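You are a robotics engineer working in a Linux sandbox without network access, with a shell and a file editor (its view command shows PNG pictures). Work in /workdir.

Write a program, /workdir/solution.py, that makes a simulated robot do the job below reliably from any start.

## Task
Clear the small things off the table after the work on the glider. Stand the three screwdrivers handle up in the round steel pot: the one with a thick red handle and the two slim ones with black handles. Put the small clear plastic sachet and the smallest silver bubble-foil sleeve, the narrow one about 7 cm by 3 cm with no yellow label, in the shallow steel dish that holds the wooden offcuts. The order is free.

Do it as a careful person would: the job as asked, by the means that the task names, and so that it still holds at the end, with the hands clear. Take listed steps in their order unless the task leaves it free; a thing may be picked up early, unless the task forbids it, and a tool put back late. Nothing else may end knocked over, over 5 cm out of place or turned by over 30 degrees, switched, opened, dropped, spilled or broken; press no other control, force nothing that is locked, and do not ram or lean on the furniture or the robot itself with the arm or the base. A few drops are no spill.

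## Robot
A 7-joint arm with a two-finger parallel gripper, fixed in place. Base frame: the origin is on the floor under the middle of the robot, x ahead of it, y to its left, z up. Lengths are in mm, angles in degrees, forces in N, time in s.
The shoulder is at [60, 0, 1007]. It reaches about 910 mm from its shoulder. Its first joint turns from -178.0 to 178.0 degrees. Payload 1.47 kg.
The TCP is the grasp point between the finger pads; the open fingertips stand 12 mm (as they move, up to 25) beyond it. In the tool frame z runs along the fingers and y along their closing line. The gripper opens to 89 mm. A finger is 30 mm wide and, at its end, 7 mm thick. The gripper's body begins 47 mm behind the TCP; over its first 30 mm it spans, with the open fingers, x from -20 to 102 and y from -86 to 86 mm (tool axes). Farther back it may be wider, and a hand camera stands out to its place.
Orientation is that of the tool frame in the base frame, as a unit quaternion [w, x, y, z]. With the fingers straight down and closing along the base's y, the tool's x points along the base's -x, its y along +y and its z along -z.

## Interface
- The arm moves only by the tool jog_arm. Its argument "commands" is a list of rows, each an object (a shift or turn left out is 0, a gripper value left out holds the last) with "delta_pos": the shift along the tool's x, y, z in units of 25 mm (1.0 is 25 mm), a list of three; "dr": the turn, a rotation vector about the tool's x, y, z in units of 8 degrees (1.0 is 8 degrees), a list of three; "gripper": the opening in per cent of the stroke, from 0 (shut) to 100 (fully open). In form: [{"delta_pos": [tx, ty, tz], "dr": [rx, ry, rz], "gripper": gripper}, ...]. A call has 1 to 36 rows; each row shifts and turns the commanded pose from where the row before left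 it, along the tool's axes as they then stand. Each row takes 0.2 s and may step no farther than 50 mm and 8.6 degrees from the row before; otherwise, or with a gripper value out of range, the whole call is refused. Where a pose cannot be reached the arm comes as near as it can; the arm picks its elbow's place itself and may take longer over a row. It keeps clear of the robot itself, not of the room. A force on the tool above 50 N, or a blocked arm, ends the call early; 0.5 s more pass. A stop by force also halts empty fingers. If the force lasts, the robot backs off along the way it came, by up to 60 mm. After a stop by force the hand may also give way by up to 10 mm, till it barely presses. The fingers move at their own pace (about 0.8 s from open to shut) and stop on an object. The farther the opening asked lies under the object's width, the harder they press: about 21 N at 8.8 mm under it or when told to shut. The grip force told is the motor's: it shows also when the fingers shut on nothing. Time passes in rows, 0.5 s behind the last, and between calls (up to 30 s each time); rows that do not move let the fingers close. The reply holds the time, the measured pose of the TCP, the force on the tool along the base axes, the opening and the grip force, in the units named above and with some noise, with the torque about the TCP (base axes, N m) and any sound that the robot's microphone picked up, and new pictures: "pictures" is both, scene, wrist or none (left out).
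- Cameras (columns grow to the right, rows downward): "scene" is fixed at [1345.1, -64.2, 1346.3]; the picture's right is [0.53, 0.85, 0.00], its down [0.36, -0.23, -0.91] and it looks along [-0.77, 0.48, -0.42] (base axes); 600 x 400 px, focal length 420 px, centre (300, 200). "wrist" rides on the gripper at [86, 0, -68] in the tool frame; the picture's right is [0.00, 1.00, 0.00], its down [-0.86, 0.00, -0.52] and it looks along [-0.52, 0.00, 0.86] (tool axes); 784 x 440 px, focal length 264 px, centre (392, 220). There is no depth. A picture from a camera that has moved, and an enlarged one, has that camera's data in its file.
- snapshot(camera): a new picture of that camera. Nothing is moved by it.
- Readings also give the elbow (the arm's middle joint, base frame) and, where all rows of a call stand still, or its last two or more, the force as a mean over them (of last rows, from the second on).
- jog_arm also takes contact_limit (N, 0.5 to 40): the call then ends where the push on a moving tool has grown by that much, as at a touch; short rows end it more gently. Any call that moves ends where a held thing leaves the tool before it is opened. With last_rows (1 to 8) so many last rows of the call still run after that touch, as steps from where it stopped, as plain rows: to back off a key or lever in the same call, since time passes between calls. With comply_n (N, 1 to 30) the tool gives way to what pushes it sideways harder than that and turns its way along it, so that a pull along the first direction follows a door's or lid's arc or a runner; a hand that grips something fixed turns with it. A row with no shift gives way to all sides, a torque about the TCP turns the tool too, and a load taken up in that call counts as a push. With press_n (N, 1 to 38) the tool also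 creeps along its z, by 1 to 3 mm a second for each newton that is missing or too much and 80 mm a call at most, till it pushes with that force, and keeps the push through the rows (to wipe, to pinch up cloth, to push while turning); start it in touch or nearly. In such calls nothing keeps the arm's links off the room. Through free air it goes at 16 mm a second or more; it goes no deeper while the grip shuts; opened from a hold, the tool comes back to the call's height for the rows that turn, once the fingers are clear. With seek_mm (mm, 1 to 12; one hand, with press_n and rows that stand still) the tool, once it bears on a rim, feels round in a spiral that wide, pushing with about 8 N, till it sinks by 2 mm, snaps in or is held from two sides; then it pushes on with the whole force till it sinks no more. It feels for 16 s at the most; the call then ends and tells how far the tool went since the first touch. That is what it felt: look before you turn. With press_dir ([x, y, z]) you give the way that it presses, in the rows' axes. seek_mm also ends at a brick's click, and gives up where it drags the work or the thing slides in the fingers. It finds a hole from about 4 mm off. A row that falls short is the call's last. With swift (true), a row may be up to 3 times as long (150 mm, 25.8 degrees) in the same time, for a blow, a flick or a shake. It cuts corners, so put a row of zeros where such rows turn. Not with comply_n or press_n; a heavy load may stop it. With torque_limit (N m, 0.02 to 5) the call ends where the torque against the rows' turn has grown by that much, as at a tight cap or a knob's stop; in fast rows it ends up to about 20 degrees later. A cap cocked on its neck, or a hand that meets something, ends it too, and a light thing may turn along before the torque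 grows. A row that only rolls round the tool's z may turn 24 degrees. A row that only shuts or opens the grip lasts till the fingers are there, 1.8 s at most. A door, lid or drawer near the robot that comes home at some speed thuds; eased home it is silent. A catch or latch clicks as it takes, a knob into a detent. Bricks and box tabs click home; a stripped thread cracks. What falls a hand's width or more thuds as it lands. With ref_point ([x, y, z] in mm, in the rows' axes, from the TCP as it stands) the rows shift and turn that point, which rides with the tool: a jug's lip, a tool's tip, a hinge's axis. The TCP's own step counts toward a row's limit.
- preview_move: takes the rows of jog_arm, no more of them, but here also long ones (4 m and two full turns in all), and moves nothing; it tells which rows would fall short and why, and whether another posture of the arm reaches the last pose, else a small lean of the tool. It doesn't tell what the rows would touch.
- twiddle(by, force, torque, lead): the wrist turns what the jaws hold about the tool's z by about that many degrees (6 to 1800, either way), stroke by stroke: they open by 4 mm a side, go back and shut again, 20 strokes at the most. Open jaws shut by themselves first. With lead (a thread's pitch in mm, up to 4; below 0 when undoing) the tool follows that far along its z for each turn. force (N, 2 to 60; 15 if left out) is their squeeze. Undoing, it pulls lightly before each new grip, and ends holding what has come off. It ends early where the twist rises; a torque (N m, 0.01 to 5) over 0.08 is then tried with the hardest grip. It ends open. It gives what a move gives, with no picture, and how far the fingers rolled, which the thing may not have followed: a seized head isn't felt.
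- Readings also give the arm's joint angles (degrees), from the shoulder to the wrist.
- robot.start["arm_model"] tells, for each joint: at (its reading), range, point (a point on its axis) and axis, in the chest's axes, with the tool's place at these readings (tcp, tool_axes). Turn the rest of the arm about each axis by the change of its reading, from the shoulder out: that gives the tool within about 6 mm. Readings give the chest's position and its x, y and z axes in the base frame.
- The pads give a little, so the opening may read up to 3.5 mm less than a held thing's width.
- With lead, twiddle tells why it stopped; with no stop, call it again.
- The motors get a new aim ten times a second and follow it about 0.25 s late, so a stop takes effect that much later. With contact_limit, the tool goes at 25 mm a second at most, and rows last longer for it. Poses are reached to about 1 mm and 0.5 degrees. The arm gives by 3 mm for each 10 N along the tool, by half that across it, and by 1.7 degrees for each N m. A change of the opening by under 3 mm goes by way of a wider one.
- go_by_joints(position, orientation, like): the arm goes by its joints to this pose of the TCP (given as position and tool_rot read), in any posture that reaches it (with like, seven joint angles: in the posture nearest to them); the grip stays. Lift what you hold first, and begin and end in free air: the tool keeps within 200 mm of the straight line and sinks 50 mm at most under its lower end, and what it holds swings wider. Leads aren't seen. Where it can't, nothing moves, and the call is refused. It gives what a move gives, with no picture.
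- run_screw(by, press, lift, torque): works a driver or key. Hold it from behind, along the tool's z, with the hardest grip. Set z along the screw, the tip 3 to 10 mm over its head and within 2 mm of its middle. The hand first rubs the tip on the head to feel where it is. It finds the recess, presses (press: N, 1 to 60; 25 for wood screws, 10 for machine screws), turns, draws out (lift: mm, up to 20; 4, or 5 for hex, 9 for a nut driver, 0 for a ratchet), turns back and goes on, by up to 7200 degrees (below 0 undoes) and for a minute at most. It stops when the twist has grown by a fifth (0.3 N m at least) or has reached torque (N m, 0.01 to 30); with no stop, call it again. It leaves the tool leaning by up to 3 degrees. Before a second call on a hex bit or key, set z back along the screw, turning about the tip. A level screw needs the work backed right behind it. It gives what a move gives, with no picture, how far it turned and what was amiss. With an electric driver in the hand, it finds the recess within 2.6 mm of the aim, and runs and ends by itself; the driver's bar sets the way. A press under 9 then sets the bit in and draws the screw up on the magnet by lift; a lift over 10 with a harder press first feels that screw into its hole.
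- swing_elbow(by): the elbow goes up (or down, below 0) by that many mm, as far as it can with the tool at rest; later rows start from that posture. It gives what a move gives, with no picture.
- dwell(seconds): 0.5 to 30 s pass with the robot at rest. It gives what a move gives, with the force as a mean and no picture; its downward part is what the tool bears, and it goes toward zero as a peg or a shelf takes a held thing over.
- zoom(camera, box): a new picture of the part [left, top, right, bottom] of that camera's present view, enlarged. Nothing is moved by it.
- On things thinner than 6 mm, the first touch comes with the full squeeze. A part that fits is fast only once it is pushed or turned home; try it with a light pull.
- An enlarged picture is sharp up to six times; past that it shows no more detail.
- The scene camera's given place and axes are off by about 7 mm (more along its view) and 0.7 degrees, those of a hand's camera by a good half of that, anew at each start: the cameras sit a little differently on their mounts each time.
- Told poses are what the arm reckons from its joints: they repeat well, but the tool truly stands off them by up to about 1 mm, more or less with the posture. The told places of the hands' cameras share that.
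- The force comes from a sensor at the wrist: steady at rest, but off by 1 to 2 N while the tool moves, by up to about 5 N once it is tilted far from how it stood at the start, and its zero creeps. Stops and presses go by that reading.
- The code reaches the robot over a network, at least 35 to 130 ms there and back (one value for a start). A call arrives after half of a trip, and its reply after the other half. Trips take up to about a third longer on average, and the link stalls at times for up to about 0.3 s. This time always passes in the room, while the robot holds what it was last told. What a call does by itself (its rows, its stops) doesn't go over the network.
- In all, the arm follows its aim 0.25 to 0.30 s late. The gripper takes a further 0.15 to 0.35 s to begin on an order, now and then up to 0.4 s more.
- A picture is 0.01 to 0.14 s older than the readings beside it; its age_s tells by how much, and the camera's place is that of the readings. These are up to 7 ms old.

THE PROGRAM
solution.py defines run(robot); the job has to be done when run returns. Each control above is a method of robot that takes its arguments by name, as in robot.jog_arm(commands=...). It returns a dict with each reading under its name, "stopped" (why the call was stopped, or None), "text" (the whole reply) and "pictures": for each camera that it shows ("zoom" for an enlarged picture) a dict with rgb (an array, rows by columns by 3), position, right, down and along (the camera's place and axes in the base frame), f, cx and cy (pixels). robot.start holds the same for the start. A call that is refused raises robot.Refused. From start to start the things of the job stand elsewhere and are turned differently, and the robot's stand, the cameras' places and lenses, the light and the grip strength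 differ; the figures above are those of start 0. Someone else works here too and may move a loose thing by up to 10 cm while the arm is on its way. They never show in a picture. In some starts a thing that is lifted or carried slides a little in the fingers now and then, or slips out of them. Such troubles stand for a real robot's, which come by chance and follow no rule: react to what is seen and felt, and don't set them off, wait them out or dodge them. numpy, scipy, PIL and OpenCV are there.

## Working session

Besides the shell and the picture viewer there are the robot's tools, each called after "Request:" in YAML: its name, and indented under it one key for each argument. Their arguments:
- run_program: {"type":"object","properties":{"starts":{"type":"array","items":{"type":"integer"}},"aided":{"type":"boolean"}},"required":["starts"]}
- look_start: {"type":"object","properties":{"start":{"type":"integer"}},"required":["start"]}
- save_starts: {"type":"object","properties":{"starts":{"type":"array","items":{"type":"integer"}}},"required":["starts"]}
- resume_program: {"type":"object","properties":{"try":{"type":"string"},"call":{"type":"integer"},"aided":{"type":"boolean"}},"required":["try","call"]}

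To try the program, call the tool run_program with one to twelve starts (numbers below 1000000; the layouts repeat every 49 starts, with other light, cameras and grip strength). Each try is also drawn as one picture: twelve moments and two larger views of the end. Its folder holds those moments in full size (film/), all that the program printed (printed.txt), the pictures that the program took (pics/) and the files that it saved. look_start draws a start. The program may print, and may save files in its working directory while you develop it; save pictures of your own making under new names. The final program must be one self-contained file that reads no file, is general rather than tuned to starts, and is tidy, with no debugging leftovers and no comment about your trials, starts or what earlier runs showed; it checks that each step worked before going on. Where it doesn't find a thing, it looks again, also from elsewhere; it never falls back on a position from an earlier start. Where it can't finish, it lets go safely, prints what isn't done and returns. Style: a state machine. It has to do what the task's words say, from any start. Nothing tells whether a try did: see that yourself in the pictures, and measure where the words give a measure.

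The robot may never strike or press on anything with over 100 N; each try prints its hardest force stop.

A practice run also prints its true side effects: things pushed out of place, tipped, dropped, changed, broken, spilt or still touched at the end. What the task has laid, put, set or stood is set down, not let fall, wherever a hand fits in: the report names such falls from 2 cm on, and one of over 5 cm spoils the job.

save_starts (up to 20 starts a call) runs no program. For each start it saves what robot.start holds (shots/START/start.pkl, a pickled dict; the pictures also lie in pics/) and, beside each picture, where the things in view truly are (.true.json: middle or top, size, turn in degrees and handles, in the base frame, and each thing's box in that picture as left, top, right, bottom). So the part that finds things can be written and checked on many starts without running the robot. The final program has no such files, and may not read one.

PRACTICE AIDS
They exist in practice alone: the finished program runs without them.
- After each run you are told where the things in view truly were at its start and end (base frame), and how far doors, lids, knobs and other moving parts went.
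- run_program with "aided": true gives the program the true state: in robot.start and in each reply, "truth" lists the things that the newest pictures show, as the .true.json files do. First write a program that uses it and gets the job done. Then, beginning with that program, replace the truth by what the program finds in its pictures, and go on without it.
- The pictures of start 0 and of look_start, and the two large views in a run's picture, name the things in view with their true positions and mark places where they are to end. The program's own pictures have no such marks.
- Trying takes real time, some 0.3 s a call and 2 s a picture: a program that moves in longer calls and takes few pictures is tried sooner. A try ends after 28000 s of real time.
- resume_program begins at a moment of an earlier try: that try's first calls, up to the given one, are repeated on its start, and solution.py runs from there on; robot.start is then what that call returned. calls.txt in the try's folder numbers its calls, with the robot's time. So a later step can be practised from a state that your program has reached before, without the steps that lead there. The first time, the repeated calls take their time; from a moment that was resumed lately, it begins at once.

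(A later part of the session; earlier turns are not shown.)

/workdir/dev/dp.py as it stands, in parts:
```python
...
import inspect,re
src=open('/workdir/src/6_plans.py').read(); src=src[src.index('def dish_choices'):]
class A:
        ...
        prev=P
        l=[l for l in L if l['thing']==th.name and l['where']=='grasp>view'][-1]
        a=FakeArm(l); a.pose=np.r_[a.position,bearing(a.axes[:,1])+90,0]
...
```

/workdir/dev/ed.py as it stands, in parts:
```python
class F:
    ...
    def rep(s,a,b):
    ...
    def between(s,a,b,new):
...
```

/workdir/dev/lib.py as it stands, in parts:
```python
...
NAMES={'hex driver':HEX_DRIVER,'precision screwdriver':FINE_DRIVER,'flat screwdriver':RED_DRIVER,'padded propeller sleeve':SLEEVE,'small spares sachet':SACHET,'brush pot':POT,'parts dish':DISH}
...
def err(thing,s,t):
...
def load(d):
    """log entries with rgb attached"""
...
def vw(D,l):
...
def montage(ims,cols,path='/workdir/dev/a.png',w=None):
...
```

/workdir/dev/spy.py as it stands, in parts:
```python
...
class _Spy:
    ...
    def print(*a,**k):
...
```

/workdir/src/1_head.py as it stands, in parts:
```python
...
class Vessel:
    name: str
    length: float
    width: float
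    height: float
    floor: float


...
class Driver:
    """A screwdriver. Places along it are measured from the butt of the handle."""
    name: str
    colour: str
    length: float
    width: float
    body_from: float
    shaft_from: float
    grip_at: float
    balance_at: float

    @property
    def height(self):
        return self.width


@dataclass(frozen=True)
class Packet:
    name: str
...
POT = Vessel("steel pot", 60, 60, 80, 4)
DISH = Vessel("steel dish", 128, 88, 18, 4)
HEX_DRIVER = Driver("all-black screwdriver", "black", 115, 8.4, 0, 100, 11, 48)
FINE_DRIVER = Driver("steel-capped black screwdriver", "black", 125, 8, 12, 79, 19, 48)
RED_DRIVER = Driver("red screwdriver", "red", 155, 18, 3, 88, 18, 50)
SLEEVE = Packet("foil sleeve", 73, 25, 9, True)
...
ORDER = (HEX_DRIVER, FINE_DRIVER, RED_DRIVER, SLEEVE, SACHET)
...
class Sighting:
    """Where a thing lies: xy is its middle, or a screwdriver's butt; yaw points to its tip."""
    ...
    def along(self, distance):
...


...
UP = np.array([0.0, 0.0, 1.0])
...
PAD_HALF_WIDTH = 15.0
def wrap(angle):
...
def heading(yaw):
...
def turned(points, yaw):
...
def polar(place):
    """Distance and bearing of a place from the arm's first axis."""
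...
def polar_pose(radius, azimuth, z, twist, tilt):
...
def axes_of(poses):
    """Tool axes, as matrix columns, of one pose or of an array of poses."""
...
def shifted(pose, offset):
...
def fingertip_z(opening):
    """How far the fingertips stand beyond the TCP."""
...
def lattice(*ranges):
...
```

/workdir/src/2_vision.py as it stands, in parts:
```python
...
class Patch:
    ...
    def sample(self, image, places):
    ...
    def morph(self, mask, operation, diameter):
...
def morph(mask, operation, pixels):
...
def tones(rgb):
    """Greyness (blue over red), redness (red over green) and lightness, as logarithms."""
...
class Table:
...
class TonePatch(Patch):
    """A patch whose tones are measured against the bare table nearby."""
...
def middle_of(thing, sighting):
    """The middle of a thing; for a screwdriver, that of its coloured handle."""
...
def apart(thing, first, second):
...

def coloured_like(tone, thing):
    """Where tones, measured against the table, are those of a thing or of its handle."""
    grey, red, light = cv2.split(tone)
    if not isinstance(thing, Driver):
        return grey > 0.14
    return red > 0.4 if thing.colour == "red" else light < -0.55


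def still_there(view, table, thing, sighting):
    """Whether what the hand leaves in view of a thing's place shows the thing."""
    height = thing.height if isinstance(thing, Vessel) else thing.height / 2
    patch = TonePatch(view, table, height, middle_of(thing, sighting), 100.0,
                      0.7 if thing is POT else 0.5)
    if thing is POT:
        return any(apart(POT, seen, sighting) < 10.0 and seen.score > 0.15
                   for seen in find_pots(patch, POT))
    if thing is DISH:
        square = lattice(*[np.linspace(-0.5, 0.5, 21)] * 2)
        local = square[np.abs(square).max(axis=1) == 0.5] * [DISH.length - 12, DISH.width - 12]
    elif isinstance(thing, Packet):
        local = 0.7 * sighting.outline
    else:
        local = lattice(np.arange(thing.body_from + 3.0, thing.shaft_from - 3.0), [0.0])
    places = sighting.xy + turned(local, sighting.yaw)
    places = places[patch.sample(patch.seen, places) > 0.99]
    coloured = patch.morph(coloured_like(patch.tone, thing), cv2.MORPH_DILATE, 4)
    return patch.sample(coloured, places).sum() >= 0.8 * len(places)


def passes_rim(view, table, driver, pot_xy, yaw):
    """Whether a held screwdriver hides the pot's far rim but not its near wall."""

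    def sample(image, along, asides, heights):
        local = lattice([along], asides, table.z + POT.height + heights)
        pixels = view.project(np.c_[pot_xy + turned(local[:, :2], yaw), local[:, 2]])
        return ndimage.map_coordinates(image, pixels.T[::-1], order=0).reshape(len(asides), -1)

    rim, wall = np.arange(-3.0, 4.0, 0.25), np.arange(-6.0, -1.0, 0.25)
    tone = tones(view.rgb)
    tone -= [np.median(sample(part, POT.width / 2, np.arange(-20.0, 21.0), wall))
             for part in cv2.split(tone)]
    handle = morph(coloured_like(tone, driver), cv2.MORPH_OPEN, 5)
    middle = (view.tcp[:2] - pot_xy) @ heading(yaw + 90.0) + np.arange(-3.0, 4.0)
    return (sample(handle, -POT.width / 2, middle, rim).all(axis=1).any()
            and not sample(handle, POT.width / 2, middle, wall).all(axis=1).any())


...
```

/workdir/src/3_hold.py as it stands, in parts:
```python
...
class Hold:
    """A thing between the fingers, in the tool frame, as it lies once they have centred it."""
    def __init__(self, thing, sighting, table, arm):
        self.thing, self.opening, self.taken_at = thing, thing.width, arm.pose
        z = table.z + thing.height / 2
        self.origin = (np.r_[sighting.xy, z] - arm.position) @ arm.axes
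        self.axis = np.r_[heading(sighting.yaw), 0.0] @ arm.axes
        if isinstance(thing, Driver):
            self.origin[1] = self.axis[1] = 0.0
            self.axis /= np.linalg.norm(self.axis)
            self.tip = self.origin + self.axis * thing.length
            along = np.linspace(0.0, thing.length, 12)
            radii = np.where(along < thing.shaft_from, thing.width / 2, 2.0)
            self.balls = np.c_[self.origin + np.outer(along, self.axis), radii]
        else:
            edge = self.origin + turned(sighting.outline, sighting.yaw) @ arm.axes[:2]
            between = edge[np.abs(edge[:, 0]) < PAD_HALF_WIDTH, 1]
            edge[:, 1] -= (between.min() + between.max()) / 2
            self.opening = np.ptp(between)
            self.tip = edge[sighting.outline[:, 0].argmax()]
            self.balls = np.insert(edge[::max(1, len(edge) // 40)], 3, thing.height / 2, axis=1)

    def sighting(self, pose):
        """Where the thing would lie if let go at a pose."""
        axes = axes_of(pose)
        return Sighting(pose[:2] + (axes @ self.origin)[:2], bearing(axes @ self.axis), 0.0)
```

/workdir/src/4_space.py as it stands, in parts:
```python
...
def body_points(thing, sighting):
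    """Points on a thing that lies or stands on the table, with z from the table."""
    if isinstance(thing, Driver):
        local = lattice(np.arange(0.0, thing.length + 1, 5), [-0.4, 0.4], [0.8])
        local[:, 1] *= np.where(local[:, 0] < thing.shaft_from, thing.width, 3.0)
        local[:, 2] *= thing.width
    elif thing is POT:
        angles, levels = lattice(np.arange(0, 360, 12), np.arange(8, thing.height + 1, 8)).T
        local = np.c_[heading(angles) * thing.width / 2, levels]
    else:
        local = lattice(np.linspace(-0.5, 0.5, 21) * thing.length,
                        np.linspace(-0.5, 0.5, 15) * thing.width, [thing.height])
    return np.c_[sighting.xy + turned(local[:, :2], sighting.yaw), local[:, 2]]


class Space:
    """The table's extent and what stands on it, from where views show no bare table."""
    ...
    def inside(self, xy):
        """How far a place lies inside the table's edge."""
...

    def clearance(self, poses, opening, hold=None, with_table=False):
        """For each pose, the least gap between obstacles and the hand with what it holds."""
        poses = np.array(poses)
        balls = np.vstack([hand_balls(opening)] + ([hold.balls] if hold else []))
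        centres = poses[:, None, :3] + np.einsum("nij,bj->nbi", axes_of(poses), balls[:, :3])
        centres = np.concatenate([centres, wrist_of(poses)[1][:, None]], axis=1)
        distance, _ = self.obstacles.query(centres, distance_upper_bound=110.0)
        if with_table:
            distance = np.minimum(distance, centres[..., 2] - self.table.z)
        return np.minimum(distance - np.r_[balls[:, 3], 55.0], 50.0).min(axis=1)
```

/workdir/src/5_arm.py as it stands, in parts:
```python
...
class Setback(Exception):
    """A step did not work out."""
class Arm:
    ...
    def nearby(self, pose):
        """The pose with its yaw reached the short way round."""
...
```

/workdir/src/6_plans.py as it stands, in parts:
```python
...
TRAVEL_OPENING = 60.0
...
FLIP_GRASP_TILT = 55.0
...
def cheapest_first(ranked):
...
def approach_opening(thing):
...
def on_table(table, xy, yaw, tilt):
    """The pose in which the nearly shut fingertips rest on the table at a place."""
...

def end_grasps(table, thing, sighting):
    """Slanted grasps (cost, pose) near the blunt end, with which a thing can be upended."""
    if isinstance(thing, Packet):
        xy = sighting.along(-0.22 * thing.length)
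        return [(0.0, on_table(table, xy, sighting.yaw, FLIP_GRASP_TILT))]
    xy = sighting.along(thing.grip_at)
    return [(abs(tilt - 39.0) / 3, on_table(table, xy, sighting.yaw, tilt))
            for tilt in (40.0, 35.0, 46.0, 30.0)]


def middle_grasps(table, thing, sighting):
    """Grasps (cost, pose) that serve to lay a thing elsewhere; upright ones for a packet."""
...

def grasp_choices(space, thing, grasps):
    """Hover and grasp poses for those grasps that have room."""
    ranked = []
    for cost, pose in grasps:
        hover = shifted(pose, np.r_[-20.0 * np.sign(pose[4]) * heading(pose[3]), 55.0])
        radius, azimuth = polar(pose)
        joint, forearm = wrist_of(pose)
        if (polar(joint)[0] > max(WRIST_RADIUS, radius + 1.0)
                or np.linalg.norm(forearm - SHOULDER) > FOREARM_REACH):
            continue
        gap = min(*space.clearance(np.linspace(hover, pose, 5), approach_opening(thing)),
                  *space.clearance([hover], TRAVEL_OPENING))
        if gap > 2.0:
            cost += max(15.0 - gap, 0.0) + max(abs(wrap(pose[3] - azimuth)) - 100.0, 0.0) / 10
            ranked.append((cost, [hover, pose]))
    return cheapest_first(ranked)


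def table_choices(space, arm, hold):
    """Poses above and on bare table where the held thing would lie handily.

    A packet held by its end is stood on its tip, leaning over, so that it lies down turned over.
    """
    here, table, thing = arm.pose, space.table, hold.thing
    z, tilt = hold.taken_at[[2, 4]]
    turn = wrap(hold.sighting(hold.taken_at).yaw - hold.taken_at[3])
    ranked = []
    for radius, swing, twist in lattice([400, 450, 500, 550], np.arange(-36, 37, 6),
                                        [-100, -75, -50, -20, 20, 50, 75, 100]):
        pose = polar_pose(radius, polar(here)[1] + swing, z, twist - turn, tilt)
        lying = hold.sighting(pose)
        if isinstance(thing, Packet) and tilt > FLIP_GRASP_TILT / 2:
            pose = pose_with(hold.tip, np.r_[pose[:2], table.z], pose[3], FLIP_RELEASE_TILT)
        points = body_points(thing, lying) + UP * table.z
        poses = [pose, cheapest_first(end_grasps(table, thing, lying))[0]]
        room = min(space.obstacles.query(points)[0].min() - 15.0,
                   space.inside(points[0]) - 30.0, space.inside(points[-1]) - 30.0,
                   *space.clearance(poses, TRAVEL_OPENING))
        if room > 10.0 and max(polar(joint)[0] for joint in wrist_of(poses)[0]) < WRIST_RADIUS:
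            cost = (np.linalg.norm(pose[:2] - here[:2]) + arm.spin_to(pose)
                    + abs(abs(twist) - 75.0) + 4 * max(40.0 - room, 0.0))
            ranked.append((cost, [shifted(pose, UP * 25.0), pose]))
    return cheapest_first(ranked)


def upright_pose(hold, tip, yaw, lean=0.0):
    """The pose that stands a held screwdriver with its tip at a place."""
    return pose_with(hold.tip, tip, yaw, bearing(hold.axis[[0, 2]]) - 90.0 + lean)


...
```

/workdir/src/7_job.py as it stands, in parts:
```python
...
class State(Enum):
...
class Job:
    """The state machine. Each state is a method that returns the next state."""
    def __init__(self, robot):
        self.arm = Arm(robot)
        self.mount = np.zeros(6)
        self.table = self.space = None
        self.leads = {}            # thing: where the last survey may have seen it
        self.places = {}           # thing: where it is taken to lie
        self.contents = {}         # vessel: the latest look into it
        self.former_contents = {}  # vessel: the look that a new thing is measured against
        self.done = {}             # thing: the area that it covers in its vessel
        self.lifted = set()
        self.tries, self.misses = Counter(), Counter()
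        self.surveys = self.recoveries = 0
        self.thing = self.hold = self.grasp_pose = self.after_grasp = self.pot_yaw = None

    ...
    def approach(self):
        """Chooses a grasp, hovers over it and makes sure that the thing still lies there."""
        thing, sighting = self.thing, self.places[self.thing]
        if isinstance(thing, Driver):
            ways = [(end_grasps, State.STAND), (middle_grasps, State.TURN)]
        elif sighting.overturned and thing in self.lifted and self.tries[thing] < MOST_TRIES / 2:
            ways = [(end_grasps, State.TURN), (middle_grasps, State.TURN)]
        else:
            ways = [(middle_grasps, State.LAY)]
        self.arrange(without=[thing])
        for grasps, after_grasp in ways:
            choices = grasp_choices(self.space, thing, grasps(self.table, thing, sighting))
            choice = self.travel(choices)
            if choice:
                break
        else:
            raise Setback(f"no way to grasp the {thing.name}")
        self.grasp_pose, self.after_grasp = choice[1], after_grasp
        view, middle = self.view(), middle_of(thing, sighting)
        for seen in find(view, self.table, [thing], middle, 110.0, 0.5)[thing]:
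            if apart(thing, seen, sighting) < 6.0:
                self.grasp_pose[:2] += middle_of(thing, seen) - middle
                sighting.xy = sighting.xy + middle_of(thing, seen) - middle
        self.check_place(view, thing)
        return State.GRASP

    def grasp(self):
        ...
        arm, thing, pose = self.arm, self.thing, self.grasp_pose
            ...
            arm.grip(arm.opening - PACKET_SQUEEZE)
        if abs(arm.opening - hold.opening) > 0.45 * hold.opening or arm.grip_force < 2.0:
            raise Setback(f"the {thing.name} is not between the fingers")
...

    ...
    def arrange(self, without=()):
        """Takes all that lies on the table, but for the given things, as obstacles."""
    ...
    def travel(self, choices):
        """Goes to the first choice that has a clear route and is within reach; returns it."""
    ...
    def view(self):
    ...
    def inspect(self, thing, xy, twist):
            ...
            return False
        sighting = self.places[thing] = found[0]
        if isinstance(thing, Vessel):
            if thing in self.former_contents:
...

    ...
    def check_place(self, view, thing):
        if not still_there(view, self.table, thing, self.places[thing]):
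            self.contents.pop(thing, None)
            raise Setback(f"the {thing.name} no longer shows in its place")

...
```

View /workdir/dev/a.png

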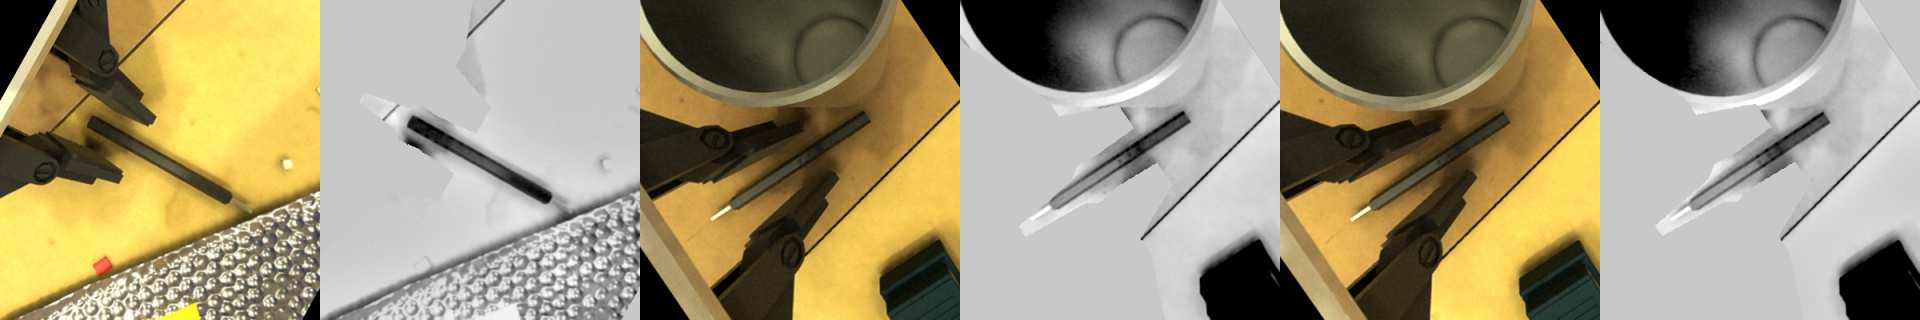

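```bash
cd /workdir/dev; cat > st.py <<'E'
from lib import *
from multiprocessing import Pool
def one(d):
    R=[]
    try: D=load(d)
    except Exception: return R
    for l in D['log']:
        if l.get('where') not in('approach>view','grasp>view') or l['thing'] not in l['places'] or 'file' not in l: continue
        th=[t for t in ORDER if t.name==l['thing']][0]; s=Sighting(*l['places'][th.name],1,l.get('outline'))
        t=[t for t in l['truth'] if NAMES.get(t['name']) is th]; e=err(th,s,t[0]) if t else 99
        if isinstance(th,Packet):
            if s.outline is None: continue
            loc=0.7*s.outline
        else: loc=lattice(np.arange(th.body_from+3.,th.shaft_from-3),[0.])
        p=TonePatch(vw(D,l),D['table'],th.height/2,middle_of(th,s),100.,.5); pl=s.xy+turned(loc,s.yaw); pl=pl[p.sample(p.seen,pl)>.99]
        if not len(pl): continue
        ms=[coloured_like(p.tone,th),coloured_like(p.tone,th)|(p.grey>.3),(p.grey>.14)|(p.red>.4)]
        R.append((d[8:].replace('_start','s'),l['n'],th.name[:5],int(e),*[round(float(p.sample(p.morph(m,cv2.MORPH_DILATE,4),pl).mean()),2) for m in ms]))
    return R
R=sum(Pool(4).map(one,sorted(glob.glob('../runs/01[0158]*')+glob.glob('../runs/025*'))),[])
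print(len(R))
for k in (4,5,6):
    print('there',sorted([r for r in R if r[3]<12],key=lambda r:r[k])[:5]); print('gone',sorted([r for r in R if r[3]>=12],key=lambda r:-r[k])[:5])
E
python -W ignore st.py; cat > cov.py <<'E'
from lib import *
from multiprocessing import Pool
T=Table(800.,None)
def space(pot,tall):
    S=Space.__new__(Space); S.table=T; S.cells=np.zeros((2,2,2)); S.heights=np.zeros((2,2)); S.arrange({POT:Sighting(pot,0,1)},[],tall); return S
def one(a):
    i,tall=a; th=ORDER[i]; rng=np.random.default_rng(1); n=bad=0; B=[]
    while n<150:
        pot=polar_pose(rng.uniform(530,700),15,0,0,0)[:2]; mid=pot+heading(rng.uniform(0,360))*rng.uniform(34,100); yaw=rng.uniform(0,360)
        s=Sighting(mid-heading(yaw)*th.length/2,yaw,1)
        if np.linalg.norm(body_points(th,s)[:,:2]-pot,axis=1).min()<31: continue
        n+=1; S=space(pot,tall)
        if not grasp_choices(S,th,end_grasps(T,th,s)) and not any(grasp_choices(S,th,[g]) for g in middle_grasps(T,th,s)): bad+=1; B.append((int(polar(pot)[0]),*turned(mid-pot,-15).astype(int).tolist(),int(wrap(yaw-15))))
    return th.name[:9],tall,bad,n,B[:5]
for r in Pool(4).map(one,[(0,0),(1,115),(2,125),(0,155)]): print(r)
E
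time python cov.py
```

```text
750
there [('025s131', 123, 'all-b', 0, 0.64, 1.0, 1.0), ('025s131', 64, 'all-b', 0, 0.66, 1.0, 1.0), ('025s131', 79, 'all-b', 0, 0.73, 1.0, 1.0), ('015s51', 122, 'all-b', 2, 0.94, 1.0, 1.0), ('011s13', 119, 'red s', 1, 0.99, 1.0, 1.0)]
gone [('025s80', 39, 'all-b', 59, 0.4, 0.57, 0.57), ('010s19', 45, 'all-b', 62, 0.38, 0.56, 0.56), ('015s61', 42, 'all-b', 84, 0.14, 0.31, 0.31), ('015s51', 104, 'all-b', 81, 0.08, 0.08, 0.0), ('010s34', 75, 'steel', 89, 0.07, 0.07, 0.0)]
there [('010s11', 36, 'all-b', 1, 1.0, 1.0, 1.0), ('010s11', 42, 'all-b', 1, 1.0, 1.0, 1.0), ('010s11', 69, 'steel', 1, 1.0, 1.0, 1.0), ('010s11', 75, 'steel', 0, 1.0, 1.0, 1.0), ('010s11', 102, 'red s', 1, 1.0, 1.0, 1.0)]
gone [('025s80', 39, 'all-b', 59, 0.4, 0.57, 0.57), ('010s19', 45, 'all-b', 62, 0.38, 0.56, 0.56), ('015s61', 42, 'all-b', 84, 0.14, 0.31, 0.31), ('015s51', 104, 'all-b', 81, 0.08, 0.08, 0.0), ('010s34', 75, 'steel', 89, 0.07, 0.07, 0.0)]
there [('010s11', 36, 'all-b', 1, 1.0, 1.0, 1.0), ('010s11', 42, 'all-b', 1, 1.0, 1.0, 1.0), ('010s11', 69, 'steel', 1, 1.0, 1.0, 1.0), ('010s11', 75, 'steel', 0, 1.0, 1.0, 1.0), ('010s11', 102, 'red s', 1, 1.0, 1.0, 1.0)]
gone [('025s80', 39, 'all-b', 59, 0.4, 0.57, 0.57), ('010s19', 45, 'all-b', 62, 0.38, 0.56, 0.56), ('015s61', 42, 'all-b', 84, 0.14, 0.31, 0.31), ('010s12', 120, 'red s', 86, 0.0, 0.0, 0.0), ('010s34', 75, 'steel', 89, 0.07, 0.07, 0.0)]
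('all-black', 0, 17, 150, [(699, 15, 48, 11), (606, -18, 36, 58), (550, -16, 36, -159), (574, 9, 52, 20), (566, -4, -52, -46)])
('steel-cap', 115, 45, 150, [(586, -1, -53, 148), (552, -30, 36, 79), (557, 61, -29, 26), (635, -6, -74, -44), (672, 2, 48, -144)])
('red screw', 125, 52, 150, [(586, -1, -53, 148), (557, 61, -29, 26), (635, -6, -74, -44), (672, 2, 48, -144), (671, 87, 11, 44)])
('all-black', 155, 92, 150, [(586, -1, -53, 148), (552, -30, 36, 79), (557, 61, -29, 26), (635, -6, -74, -44), (672, -66, 13, -103)])
real	0m9.063s
user	0m16.360s
sys	0m0.111s
```

```bash
cd /workdir; cp -r src src_v3; python - <<'E'
import sys; sys.path.insert(0,'dev')
from ed import F
print(open('dev/ed.py').read())
with F('src/2_vision.py') as f:
    f.rep('''def coloured_like(tone, thing):
    """Where tones, measured against the table, are those of a thing or of its handle."""
    grey, red, light = cv2.split(tone)
    if not isinstance(thing, Driver):
        return grey > 0.14
    return red > 0.4 if thing.colour == "red" else light < -0.55


''','')
    f.rep('''    coloured = patch.morph(coloured_like(patch.tone, thing), cv2.MORPH_DILATE, 4)
    return patch.sample(coloured, places)''','''    covered = patch.morph((patch.grey > 0.14) | (patch.red > 0.4), cv2.MORPH_DILATE, 4)
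    return patch.sample(covered, places)''')
    f.rep('''    tone = tones(view.rgb)
    tone -= [np.median(sample(part, POT.width / 2, np.arange(-20.0, 21.0), wall))
             for part in cv2.split(tone)]
    handle = morph(coloured_like(tone, driver), cv2.MORPH_OPEN, 5)
''','''    _, red, light = (tone - np.median(sample(tone, POT.width / 2, np.arange(-20.0, 21.0), wall))
                     for tone in cv2.split(tones(view.rgb)))
    handle = morph(red > 0.4 if driver.colour == "red" else light < -0.55, cv2.MORPH_OPEN, 5)
''')
E
cd dev; cat sl.py; python sl.py 2>&1 | tail -40 | cut -c1-170
```

```text
class F:
    def __init__(s,p): s.p='/workdir/'+p; s.s=open(s.p).read()
    def __enter__(s): return s
    def __exit__(s,t,*a):
        if t is None: open(s.p,'w').write(s.s)
    def rep(s,a,b):
        assert s.s.count(a)==1,(s.s.count(a),a); s.s=s.s.replace(a,b)
    def between(s,a,b,new):
        assert s.s.count(a)==1,(s.s.count(a),a); i=s.s.index(a); j=s.s.index(b,i); s.s=s.s[:i]+new+s.s[j:]

import glob,re
for d in sorted(glob.glob('/workdir/runs/00[789]*')+glob.glob('/workdir/runs/01[015]*')):
    t0=None
    for l in open(d+'/trace.txt'):
        w=l.split()
        if len(w)>3 and w[1].startswith('t') and w[1][1:].isdigit():
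            t=int(w[1][1:]); p=[float(x) for x in re.search(r'\[(.*?)\]',l).group(1).split()]; last=(t,p,w[2])
            if w[2]=='grasp>grip': t0,p0,o=t,p,re.search(r' o (\S+)',l).group(1)
        if '>>>' in l and ('left the tool' in l or 'slipped' in l):
            t,p,wh=last
            print(d.split('/')[-1],'o',o,wh,'dt',t-t0,'dxy %.0f dz %.0f tilt %.0f'%(((p[0]-p0[0])**2+(p[1]-p0[1])**2)**.5,p[2]-p0[2],p[4]-p0[4]))
008_start2 o 8.3 turn>set_down>travel dt 5 dxy 212 dz 25 tilt 0
009_start9 o 8.8 grasp>shift>move dt 2 dxy 0 dz 29 tilt -0
009_start9 o 8.8 stand>travel dt 7 dxy 206 dz 179 tilt -85
009_start9 o 17.8 turn>set_down>travel dt 6 dxy 3 dz 25 tilt -0
011_start14 o 8.9 stand>travel dt 5 dxy 62 dz 185 tilt -12
011_start16 o 8.9 grasp>shift>move dt 2 dxy 0 dz 30 tilt 0
011_start16 o 24.4 lay>travel dt 5 dxy 157 dz 34 tilt 0
011_start27 o 18.1 grasp>shift>move dt 1 dxy 0 dz 30 tilt 0
015_start33 o 18.0 stand>travel dt 7 dxy 255 dz 210 tilt -70
015_start35 o 24.6 lay>travel dt 8 dxy 161 dz 35 tilt -0
015_start51 o 8.8 stand>travel dt 6 dxy 146 dz 155 tilt -73
015_start51 o 8.8 stand>travel dt 4 dxy 55 dz 86 tilt -34
015_start60 o 17.9 stand>travel dt 4 dxy 3 dz 248 tilt -0
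015_start60 o 17.9 stand>travel dt 6 dxy 218 dz 265 tilt -47
015_start61 o 8.8 grasp>shift>move dt 2 dxy 1 dz 29 tilt 0
015_start61 o 18.0 grasp>shift>move dt 2 dxy 1 dz 30 tilt 0
015_start61 o 18.0 grasp>shift>move dt 2 dxy 1 dz 30 tilt 0
015_start61 o 18.0 stand>travel dt 5 dxy 21 dz 264 tilt -13
015_start67 o 8.9 stand>travel dt 5 dxy 53 dz 89 tilt -34
015_start67 o 8.9 stand>travel dt 4 dxy 29 dz 75 tilt -25
015_start67 o 8.9 stand>travel dt 7 dxy 93 dz 184 tilt -90
```

```bash
cd /workdir/dev; cat > cov.py <<'E'
from lib import *
from multiprocessing import Pool
T=Table(800.,None)
def space(pot,tall):
    S=Space.__new__(Space); S.table=T; S.cells=np.zeros((2,2,2)); S.heights=np.zeros((2,2)); S.arrange({POT:Sighting(pot,0,1)},[],tall); return S
def mg(th,s,pot,tilts,skews,mode):
    at={0:th.balance_at+np.array([0,-25,15]),1:np.r_[th.balance_at,np.linspace(8,th.shaft_from-8,4)],2:np.r_[th.balance_at,np.linspace(8,th.shaft_from-8,4),th.length-8]}[mode]
    for way,tilt,skew,a in lattice([0,180],tilts,skews,at):
        al=Sighting(s.along(a)-heading(s.yaw+skew)*a,s.yaw+skew,1)
        if np.linalg.norm(body_points(th,al)[:,:2]-pot,axis=1).min()>29: yield (0,on_table(T,s.along(a),s.yaw+way+skew,tilt))
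def one(a):
    i,tall,V=a; th=ORDER[i]; rng=np.random.default_rng(1); n=bad=0; B=[]
    while n<100:
        pot=polar_pose(rng.uniform(530,700),15,0,0,0)[:2]; mid=pot+heading(rng.uniform(0,360))*rng.uniform(34,100); yaw=rng.uniform(0,360)
        s=Sighting(mid-heading(yaw)*th.length/2,yaw,1)
        if np.linalg.norm(body_points(th,s)[:,:2]-pot,axis=1).min()<31: continue
        n+=1; S=space(pot,tall)
        if not grasp_choices(S,th,end_grasps(T,th,s)) and not any(grasp_choices(S,th,[g]) for g in mg(th,s,pot,*V)): bad+=1
    return bad
t0=[0,15,30,42,-15]; t1=t0+[55,-30,-45]; s0=[0,-20,20,-35,35]
P=Pool(4)
for V in [(t0,s0,0),(t0,s0,1),(t1,s0,1),(t1,s0,2),(t1,[0],2),(t1,[0,-20,20],2),(t1+[65],s0,2)]:
    print(V,P.map(one,[(0,0,V),(1,115,V),(2,125,V),(0,155,V)]),flush=True)
E
time python cov.py
```

```text
([0, 15, 30, 42, -15], [0, -20, 20, -35, 35], 0) [22, 38, 42, 64]
([0, 15, 30, 42, -15], [0, -20, 20, -35, 35], 1) [5, 26, 34, 50]
([0, 15, 30, 42, -15, 55, -30, -45], [0, -20, 20, -35, 35], 1) [5, 23, 19, 25]
([0, 15, 30, 42, -15, 55, -30, -45], [0, -20, 20, -35, 35], 2) [1, 9, 2, 21]
([0, 15, 30, 42, -15, 55, -30, -45], [0], 2) [4, 20, 9, 31]
([0, 15, 30, 42, -15, 55, -30, -45], [0, -20, 20], 2) [1, 9, 2, 22]
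([0, 15, 30, 42, -15, 55, -30, -45, 65], [0, -20, 20, -35, 35], 2) [1, 9, 1, 18]
real	0m50.036s
user	1m26.157s
sys	0m0.129s
```

```bash
cd /workdir; python - <<'E'
import sys; sys.path.insert(0,'dev')
from ed import F
with F('src/1_head.py') as f:
    f.rep('''    @property
    def height(self):
        return self.width
''','''    @property
    def height(self):
        return self.width

    def width_at(self, along):
        return np.where(along < self.shaft_from, self.width, self.shaft_width)
''')
    f.rep('''    width: float
    body_from: float''','''    width: float
    shaft_width: float
    body_from: float''')
    f.rep('115, 8.4, 0,','115, 8.4, 3.5, 0,'); f.rep('125, 8, 12,','125, 8, 3, 12,'); f.rep('155, 18, 3,','155, 18, 5, 3,')
with F('src/3_hold.py') as f:
    f.rep('''            radii = np.where(along < thing.shaft_from, thing.width / 2, 2.0)
            self.balls = np.c_[self.origin + np.outer(along, self.axis), radii]
''','''            self.balls = np.c_[self.origin + np.outer(along, self.axis), thing.width_at(along) / 2]
            middle = (UP * fingertip_z(0.0) - self.origin) @ self.axis
            self.opening = float(thing.width_at(middle - PAD_HALF_WIDTH))
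''')
with F('src/4_space.py') as f:
    f.rep('''np.where(local[:, 0] < thing.shaft_from, thing.width, 3.0)''','''thing.width_at(local[:, 0])''')
    f.rep('''    def clearance(self, poses''','''    def room_for(self, thing, sighting):
        """The least gap between obstacles and a thing that lies on the table."""
        return self.obstacles.query(body_points(thing, sighting) + UP * self.table.z)[0].min()

    def clearance(self, poses''')
with F('src/6_plans.py') as f:
    f.between('def end_grasps','def grasp_choices','''def end_grasps(space, thing, sighting):
    """Slanted grasps (cost, pose) near the blunt end, with which a thing can be upended."""
    if isinstance(thing, Packet):
        xy = sighting.along(-0.22 * thing.length)
        return [(0.0, on_table(space.table, xy, sighting.yaw, FLIP_GRASP_TILT))]
    xy = sighting.along(thing.grip_at)
    return [(abs(tilt - 39.0) / 3, on_table(space.table, xy, sighting.yaw, tilt))
            for tilt in (40.0, 35.0, 46.0, 30.0)]


def shifting_grasps(space, driver, sighting):
    """Grasps (cost, pose) that serve to lay a screwdriver elsewhere; best where it balances."""
    spots = [driver.balance_at, *np.linspace(8.0, driver.shaft_from - 6.0, 5)]
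    if driver.length - driver.shaft_from > 40.0:
        spots += [driver.shaft_from + 32.0, driver.length - 8.0]
    for along, skew in lattice(spots, [0, -20, 20]):
        xy, yaw = sighting.along(along), sighting.yaw + skew
        if skew == 0 or space.room_for(driver, Sighting(xy - heading(yaw) * along, yaw, 0.0)) > 5.0:
            cost = abs(along - driver.balance_at) / 5 + abs(skew) / 2
            cost += 20.0 * (along > driver.shaft_from)
            for way, tilt in lattice([0, 180], [0, 15, 30, 42, 55, -15, -30]):
                yield cost + abs(tilt) / 4 + way / 90, on_table(space.table, xy, yaw + way, tilt)


def upright_grasps(space, packet, sighting):
    """Grasps (cost, pose) from straight above, across a packet's widest part."""
    ways, xy = (0.0, 180.0, 90.0, 270.0), sighting.xy
    if packet.length > 2 * packet.width:
        along, across = sighting.outline.T
        widest = (along[across.argmin()] + along[across.argmax()]) / 2
        ways, xy = ways[:2], sighting.along(0.7 * widest)
    for way, slide in lattice(ways, packet.length * np.array([0, -0.1, 0.1, -0.25, 0.25])):
        yaw, cost = sighting.yaw + way, abs(slide) + 12.0 * (way % 180.0 > 0)
        yield cost, on_table(space.table, xy + heading(yaw) * slide, yaw, 0.0)


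''')
    f.rep('''        points = body_points(thing, lying) + UP * table.z
        poses = [pose, cheapest_first(end_grasps(table, thing, lying))[0]]
        room = min(space.obstacles.query(points)[0].min() - 15.0,
                   space.inside(points[0]) - 30.0, space.inside(points[-1]) - 30.0,
                   *space.clearance(poses, TRAVEL_OPENING))
''','''        poses = [pose, cheapest_first(end_grasps(space, thing, lying))[0]]
        room = min(space.room_for(thing, lying) - 15.0, *space.clearance(poses, TRAVEL_OPENING),
                   *(space.inside(end) - 30.0 for end in body_points(thing, lying)[[0, -1]]))
''')
    f.rep('''def upright_pose(''','''def retreat_choices(space, here, hold):
    """Poses a short way to the side that leave a tight spot, the roomiest first."""
    ends = [shifted(here, np.r_[60.0 * heading(yaw), 0.0]) for yaw in range(0, 360, 20)]
    return cheapest_first([(-space.clearance(np.linspace(here, end, 7), hold.opening, hold).sum(),
                            [end]) for end in ends])


def upright_pose(''')
with F('src/7_job.py') as f:
    f.rep('(end_grasps, State.STAND), (middle_grasps, State.TURN)','(end_grasps, State.STAND), (shifting_grasps, State.TURN)')
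    f.rep('(end_grasps, State.TURN), (middle_grasps, State.TURN)','(end_grasps, State.TURN), (upright_grasps, State.TURN)')
    f.rep('(middle_grasps, State.LAY)','(upright_grasps, State.LAY)')
    f.rep('grasps(self.table, thing, sighting)','grasps(self.space, thing, sighting)')
    f.rep('''        choice = self.travel(choices)
        if not choice:
            raise Setback(f"no way to {goal}''','''        choice = self.travel(choices)
        if not choice and self.travel(retreat_choices(self.space, self.arm.pose, self.hold)):
            choice = self.travel(choices)
        if not choice:
            raise Setback(f"no way to {goal}''')
    f.rep('''        self.tries, self.misses = Counter(), Counter()
''','''        self.tries, self.misses, self.alarms = Counter(), Counter(), Counter()
''')
    f.rep('''        sighting = self.places[thing] = found[0]
''','''        if thing not in self.places or apart(thing, found[0], self.places[thing]) > 8.0:
            self.alarms[thing] = 0
        sighting = self.places[thing] = found[0]
''')
    f.rep('''        if not still_there(view, self.table, thing, self.places[thing]):
''','''        """Raises the alarm if a thing seems gone, unless close looks twice found it unmoved."""
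        if self.alarms[thing] < 2 and not still_there(view, self.table, thing, self.places[thing]):
            self.alarms[thing] += 1
''')
E
./build.sh dev; cd dev; cat > cov.py <<'E'
from lib import *
from multiprocessing import Pool
T=Table(800.,None)
class FA(Arm):
    def __init__(s,p): s.p=p; s.n=0
    pose=property(lambda s:s.p.copy()); position=property(lambda s:s.p[:3].copy()); axes=property(lambda s:axes_of(s.p))
    joints=property(lambda s:np.r_[np.zeros(6),polar(s.p)[1]-s.p[3]])
    def reaches(s,r): return True
    def follow(s,r,step=0,opening=None): s.p=r[-1].copy(); s.n+=1
class Got(Exception): pass
def one(a):
    i,done=a; th=ORDER[i]; rng=np.random.default_rng(1); n=0; C=Counter(); B=[]
    while n<100:
        pot=polar_pose(rng.uniform(530,700),15,0,0,0)[:2]; mid=pot+heading(rng.uniform(0,360))*rng.uniform(34,100); yaw=rng.uniform(0,360)
        s=Sighting(mid-heading(yaw)*th.length/2,yaw,1)
        if np.linalg.norm(body_points(th,s)[:,:2]-pot,axis=1).min()<31: continue
        n+=1
        S=Space.__new__(Space); S.table=T; S.cells=np.zeros((2,2,2)); S.heights=np.zeros((2,2)); S.edge=np.float32([[200,-600],[1200,-600],[1200,900],[200,900]])
        class R: start=None
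        J=Job(R); J.arm=FA(polar_pose(min(polar(mid)[0]-80,560),polar(mid)[1],1015,0,25)); J.space=S; J.table=T; J.thing=th
        J.places={POT:Sighting(pot,0,1),th:s}; J.done={ORDER[k]:0 for k in done}
        def v(): raise Got
        J.view=v
        try: J.approach()
        except Got: pass
        except Setback:
            C['no route' if grasp_choices(S,th,shifting_grasps(S,th,s)) else 'no grasp']+=1; continue
        J.arm.p=J.arm.nearby(J.grasp_pose); J.hold=Hold(th,s,T,J.arm); del J.places[th]; J.arm.p[2]+=30; J.check_hold=lambda:0; J.arm.n=0
        if J.hold.opening<6: C['shaft']+=1
        def t(*a): raise Got
        J.arm.touch_down=t; J.lower_tip=t
        try: getattr(J,J.after_grasp.name.lower())()
        except Got: C[J.after_grasp.name+str(J.arm.n)]+=1
        except Setback: C[J.after_grasp.name+' stuck']+=1
    return th.name[:9],done,dict(C)
for r in Pool(4).map(one,[(0,()),(1,(0,)),(2,(0,1)),(0,(1,2))]): print(r)
E
time python cov.py
```

```text
('all-black', (), {'TURN1': 53, 'STAND1': 26, 'TURN2': 11, 'no grasp': 6, 'no route': 4})
('steel-cap', (0,), {'TURN1': 45, 'shaft': 23, 'STAND2': 5, 'TURN2': 15, 'no grasp': 10, 'STAND1': 20, 'no route': 4, 'TURN stuck': 1})
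('red screw', (0, 1), {'TURN1': 45, 'STAND2': 4, 'shaft': 32, 'TURN2': 20, 'STAND1': 23, 'no grasp': 3, 'no route': 1, 'TURN stuck': 4})
('all-black', (1, 2), {'TURN1': 39, 'no grasp': 32, 'STAND2': 5, 'TURN2': 7, 'no route': 5, 'STAND1': 12})
real	1m34.148s
user	2m56.432s
sys	0m0.131s
```

```bash
cd /workdir/dev; python - <<'E'
s=open('cov.py').read()
s=s.replace("else 'no grasp']+=1; continue","else 'no grasp']+=1; B.append((pot,s.xy,s.yaw,bool(grasp_choices(S,th,shifting_grasps(S,th,s))))); continue")
s=s.replace("return th.name[:9],done,dict(C)","""im=np.full((440,440,3),255,'u1'); cv2.circle(im,(220,220),45,(0,0,0),2)
    for pot,xy,yaw,r in B:
        px=lambda a:tuple((turned(xy+heading(yaw)*a-pot,75)*[1.5,-1.5]+220).astype(int).tolist()); c=(255,0,0) if r else (0,0,255)
        cv2.line(im,px(0),px(th.shaft_from),c,4); cv2.line(im,px(0),px(th.length),c,1); cv2.putText(im,str(int(polar(pot)[0])),px(0),0,.4,(0,0,0))
    print(th.name[:9],done,dict(C)); return im""")
s=s[:s.index('for r in Pool')]+"montage(Pool(4).map(one,[(0,()),(1,(0,)),(2,(0,1))]),3)\n"
open('cov.py','w').write(s)
E
python cov.py
```

```text
all-black () {'TURN1': 53, 'STAND1': 26, 'TURN2': 11, 'no grasp': 6, 'no route': 4}
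steel-cap (0,) {'TURN1': 45, 'shaft': 23, 'STAND2': 5, 'TURN2': 15, 'no grasp': 10, 'STAND1': 20, 'no route': 4, 'TURN stuck': 1}
red screw (0, 1) {'TURN1': 45, 'STAND2': 4, 'shaft': 32, 'TURN2': 20, 'STAND1': 23, 'no grasp': 3, 'no route': 1, 'TURN stuck': 4}
```

View /workdir/dev/a.png

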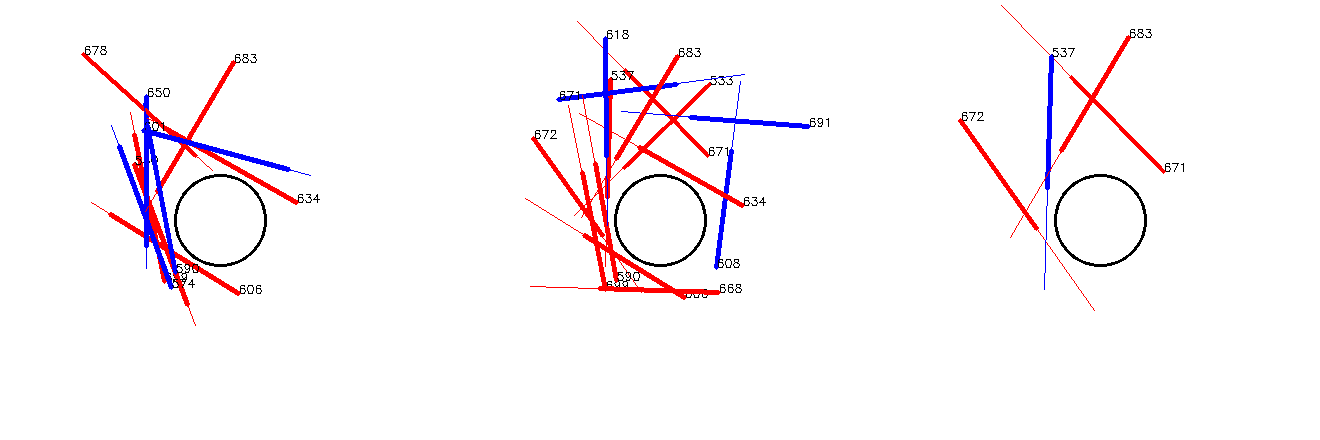

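```bash
cd /workdir/dev; sed 's/^T=Table(800.,None)/T=Table(800.,None); import lib; exec(sys.argv[1],vars(lib))/' cov.py > cov2.py; echo narrow; python cov2.py "TRAVEL_OPENING=30.0"; echo ends; python cov2.py "
t=open('../src/6_plans.py').read().replace('np.linspace(8.0, driver.shaft_from - 6.0, 5)','np.linspace(5.0, driver.shaft_from - 4.0, 5), driver.length-6').replace('[0, 15, 30, 42, 55, -15, -30]','[0, 12, 24, 35, 45, 55, -15, -30]'); exec(t)"; echo both; python cov2.py "
t=open('../src/6_plans.py').read().replace('np.linspace(8.0, driver.shaft_from - 6.0, 5)','np.linspace(5.0, driver.shaft_from - 4.0, 5), driver.length-6').replace('[0, 15, 30, 42, 55, -15, -30]','[0, 12, 24, 35, 45, 55, -15, -30]'); exec(t); TRAVEL_OPENING=30.0"
```

```text
narrow
all-black () {'TURN1': 55, 'STAND1': 26, 'TURN2': 11, 'no grasp': 6, 'no route': 2}
steel-cap (0,) {'TURN1': 46, 'shaft': 22, 'STAND2': 5, 'TURN2': 15, 'no grasp': 10, 'STAND1': 20, 'no route': 3, 'TURN stuck': 1}
red screw (0, 1) {'TURN1': 44, 'STAND2': 4, 'shaft': 28, 'TURN2': 20, 'STAND1': 23, 'no grasp': 3, 'TURN stuck': 5, 'no route': 1}
ends
all-black () {'TURN1': 57, 'STAND1': 26, 'TURN2': 14, 'no grasp': 2, 'no route': 1}
steel-cap (0,) {'TURN1': 50, 'shaft': 22, 'STAND2': 5, 'TURN2': 13, 'no grasp': 8, 'STAND1': 20, 'no route': 3, 'TURN stuck': 1}
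red screw (0, 1) {'TURN1': 47, 'STAND2': 4, 'shaft': 31, 'TURN2': 19, 'STAND1': 23, 'no grasp': 3, 'TURN stuck': 4}
both
all-black () {'TURN1': 59, 'STAND1': 26, 'TURN2': 13, 'no grasp': 2}
red screw (0, 1) {'TURN1': 47, 'STAND2': 4, 'shaft': 27, 'TURN2': 19, 'STAND1': 23, 'no grasp': 3, 'TURN stuck': 3, 'no route': 1}
steel-cap (0,) {'TURN1': 50, 'shaft': 22, 'STAND2': 5, 'TURN2': 15, 'no grasp': 7, 'STAND1': 20, 'no route': 2, 'TURN stuck': 1}
```

```bash
cd /workdir; python - <<'E'
import sys; sys.path.insert(0,'dev')
from ed import F
with F('src/1_head.py') as f:
    f.rep('self.width, self.shaft_width)','self.width, 3.0)')
    f.rep('    shaft_width: float\n','')
    f.rep('115, 8.4, 3.5, 0,','115, 8.4, 0,'); f.rep('125, 8, 3, 12,','125, 8, 12,'); f.rep('155, 18, 5, 3,','155, 18, 3,')
with F('src/3_hold.py') as f:
    f.rep('''            middle = (UP * fingertip_z(0.0) - self.origin) @ self.axis
            self.opening = float(thing.width_at(middle - PAD_HALF_WIDTH))
''','''            gripped_at = ([0.0, 0.0, fingertip_z(0.0)] - self.origin) @ self.axis
            self.thinnest = thing.width_at(gripped_at + PAD_HALF_WIDTH)
''')
    f.rep('self.opening = np.ptp(between)','self.opening = self.thinnest = np.ptp(between)')
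    f.rep('''    def sighting(self, pose):''','''    def fits(self, opening):
        """Whether fingers that stopped at this opening can have the thing between them."""
        return 0.55 * self.thinnest < opening < 1.45 * self.opening

    def sighting(self, pose):''')
with F('src/6_plans.py') as f:
    f.rep('''    spots = [driver.balance_at, *np.linspace(8.0, driver.shaft_from - 6.0, 5)]
    if driver.length - driver.shaft_from > 40.0:
        spots += [driver.shaft_from + 32.0, driver.length - 8.0]
''','''    spots = [driver.balance_at, *np.linspace(5.0, driver.length - 7.0, 8)]
''')
    f.rep('[0, 15, 30, 42, 55, -15, -30]','[0, 12, 24, 35, 45, 55, -15, -30]')
with F('src/7_job.py') as f:
    f.rep('abs(arm.opening - hold.opening) > 0.45 * hold.opening or','not hold.fits(arm.opening) or')
E
cat > dev/scen.py <<'E'

# ======== development scenario: lay each screwdriver close by the pot first
ORDER=ORDER[:3]
_first=set(); _ap=Job.approach; _tc=table_choices; _goal=[]
def _approach(s):
    th=s.thing
    if th in _first: return _ap(s)
    pot=s.places[POT].xy; rng=np.random.default_rng(int(pot[0])+int(th.length)); S=s.space; src=s.places[th]
    s.arrange(without=[th])
    for k in range(300):
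        mid=pot+heading(rng.uniform(0,360))*rng.uniform(34,70); yaw=rng.uniform(0,360); t=Sighting(mid-heading(yaw)*th.length/2,yaw,1)
        if S.room_for(th,t)<6 or grasp_choices(S,th,end_grasps(S,th,t)): continue
        ch=grasp_choices(S,th,[g for g in shifting_grasps(S,th,t) if abs(wrap(2*(g[1][3]-yaw)))<1])
        if not ch or S.clearance([ch[0][1]],approach_opening(th))[0]<6: continue
        p=ch[0][1]; al=(p[:2]-on_table(S.table,t.xy,p[3],p[4])[:2])@heading(yaw)
        c=s.travel(grasp_choices(S,th,[(0,on_table(S.table,src.along(al),src.yaw+p[3]-yaw,p[4]))]))
        if c:
            print('scene',th.name[:5],int(al),int(p[3]-yaw),int(p[4]))
            _goal[:]=[ch[0]]; s.grasp_pose,s.after_grasp=c[1],State.TURN; return State.GRASP
    _first.add(th); return _ap(s)
def table_choices(space,arm,hold):
    if _goal: _first.add(hold.thing); return [_goal.pop()]
    return _tc(space,arm,hold)
Job.approach=_approach
E
./build.sh dev; cat dev/scen.py >> solution.py; cd dev; python cov.py
```

```text
all-black () {'TURN1': 58, 'STAND1': 26, 'TURN2': 13, 'no route': 2, 'no grasp': 1}
red screw (0, 1) {'TURN1': 46, 'STAND2': 3, 'TURN2': 20, 'STAND1': 24, 'no route': 1, 'no grasp': 2, 'TURN stuck': 4}
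steel-cap (0,) {'TURN1': 49, 'STAND2': 5, 'TURN2': 13, 'no grasp': 8, 'STAND1': 20, 'no route': 3, 'TURN stuck': 2}
```

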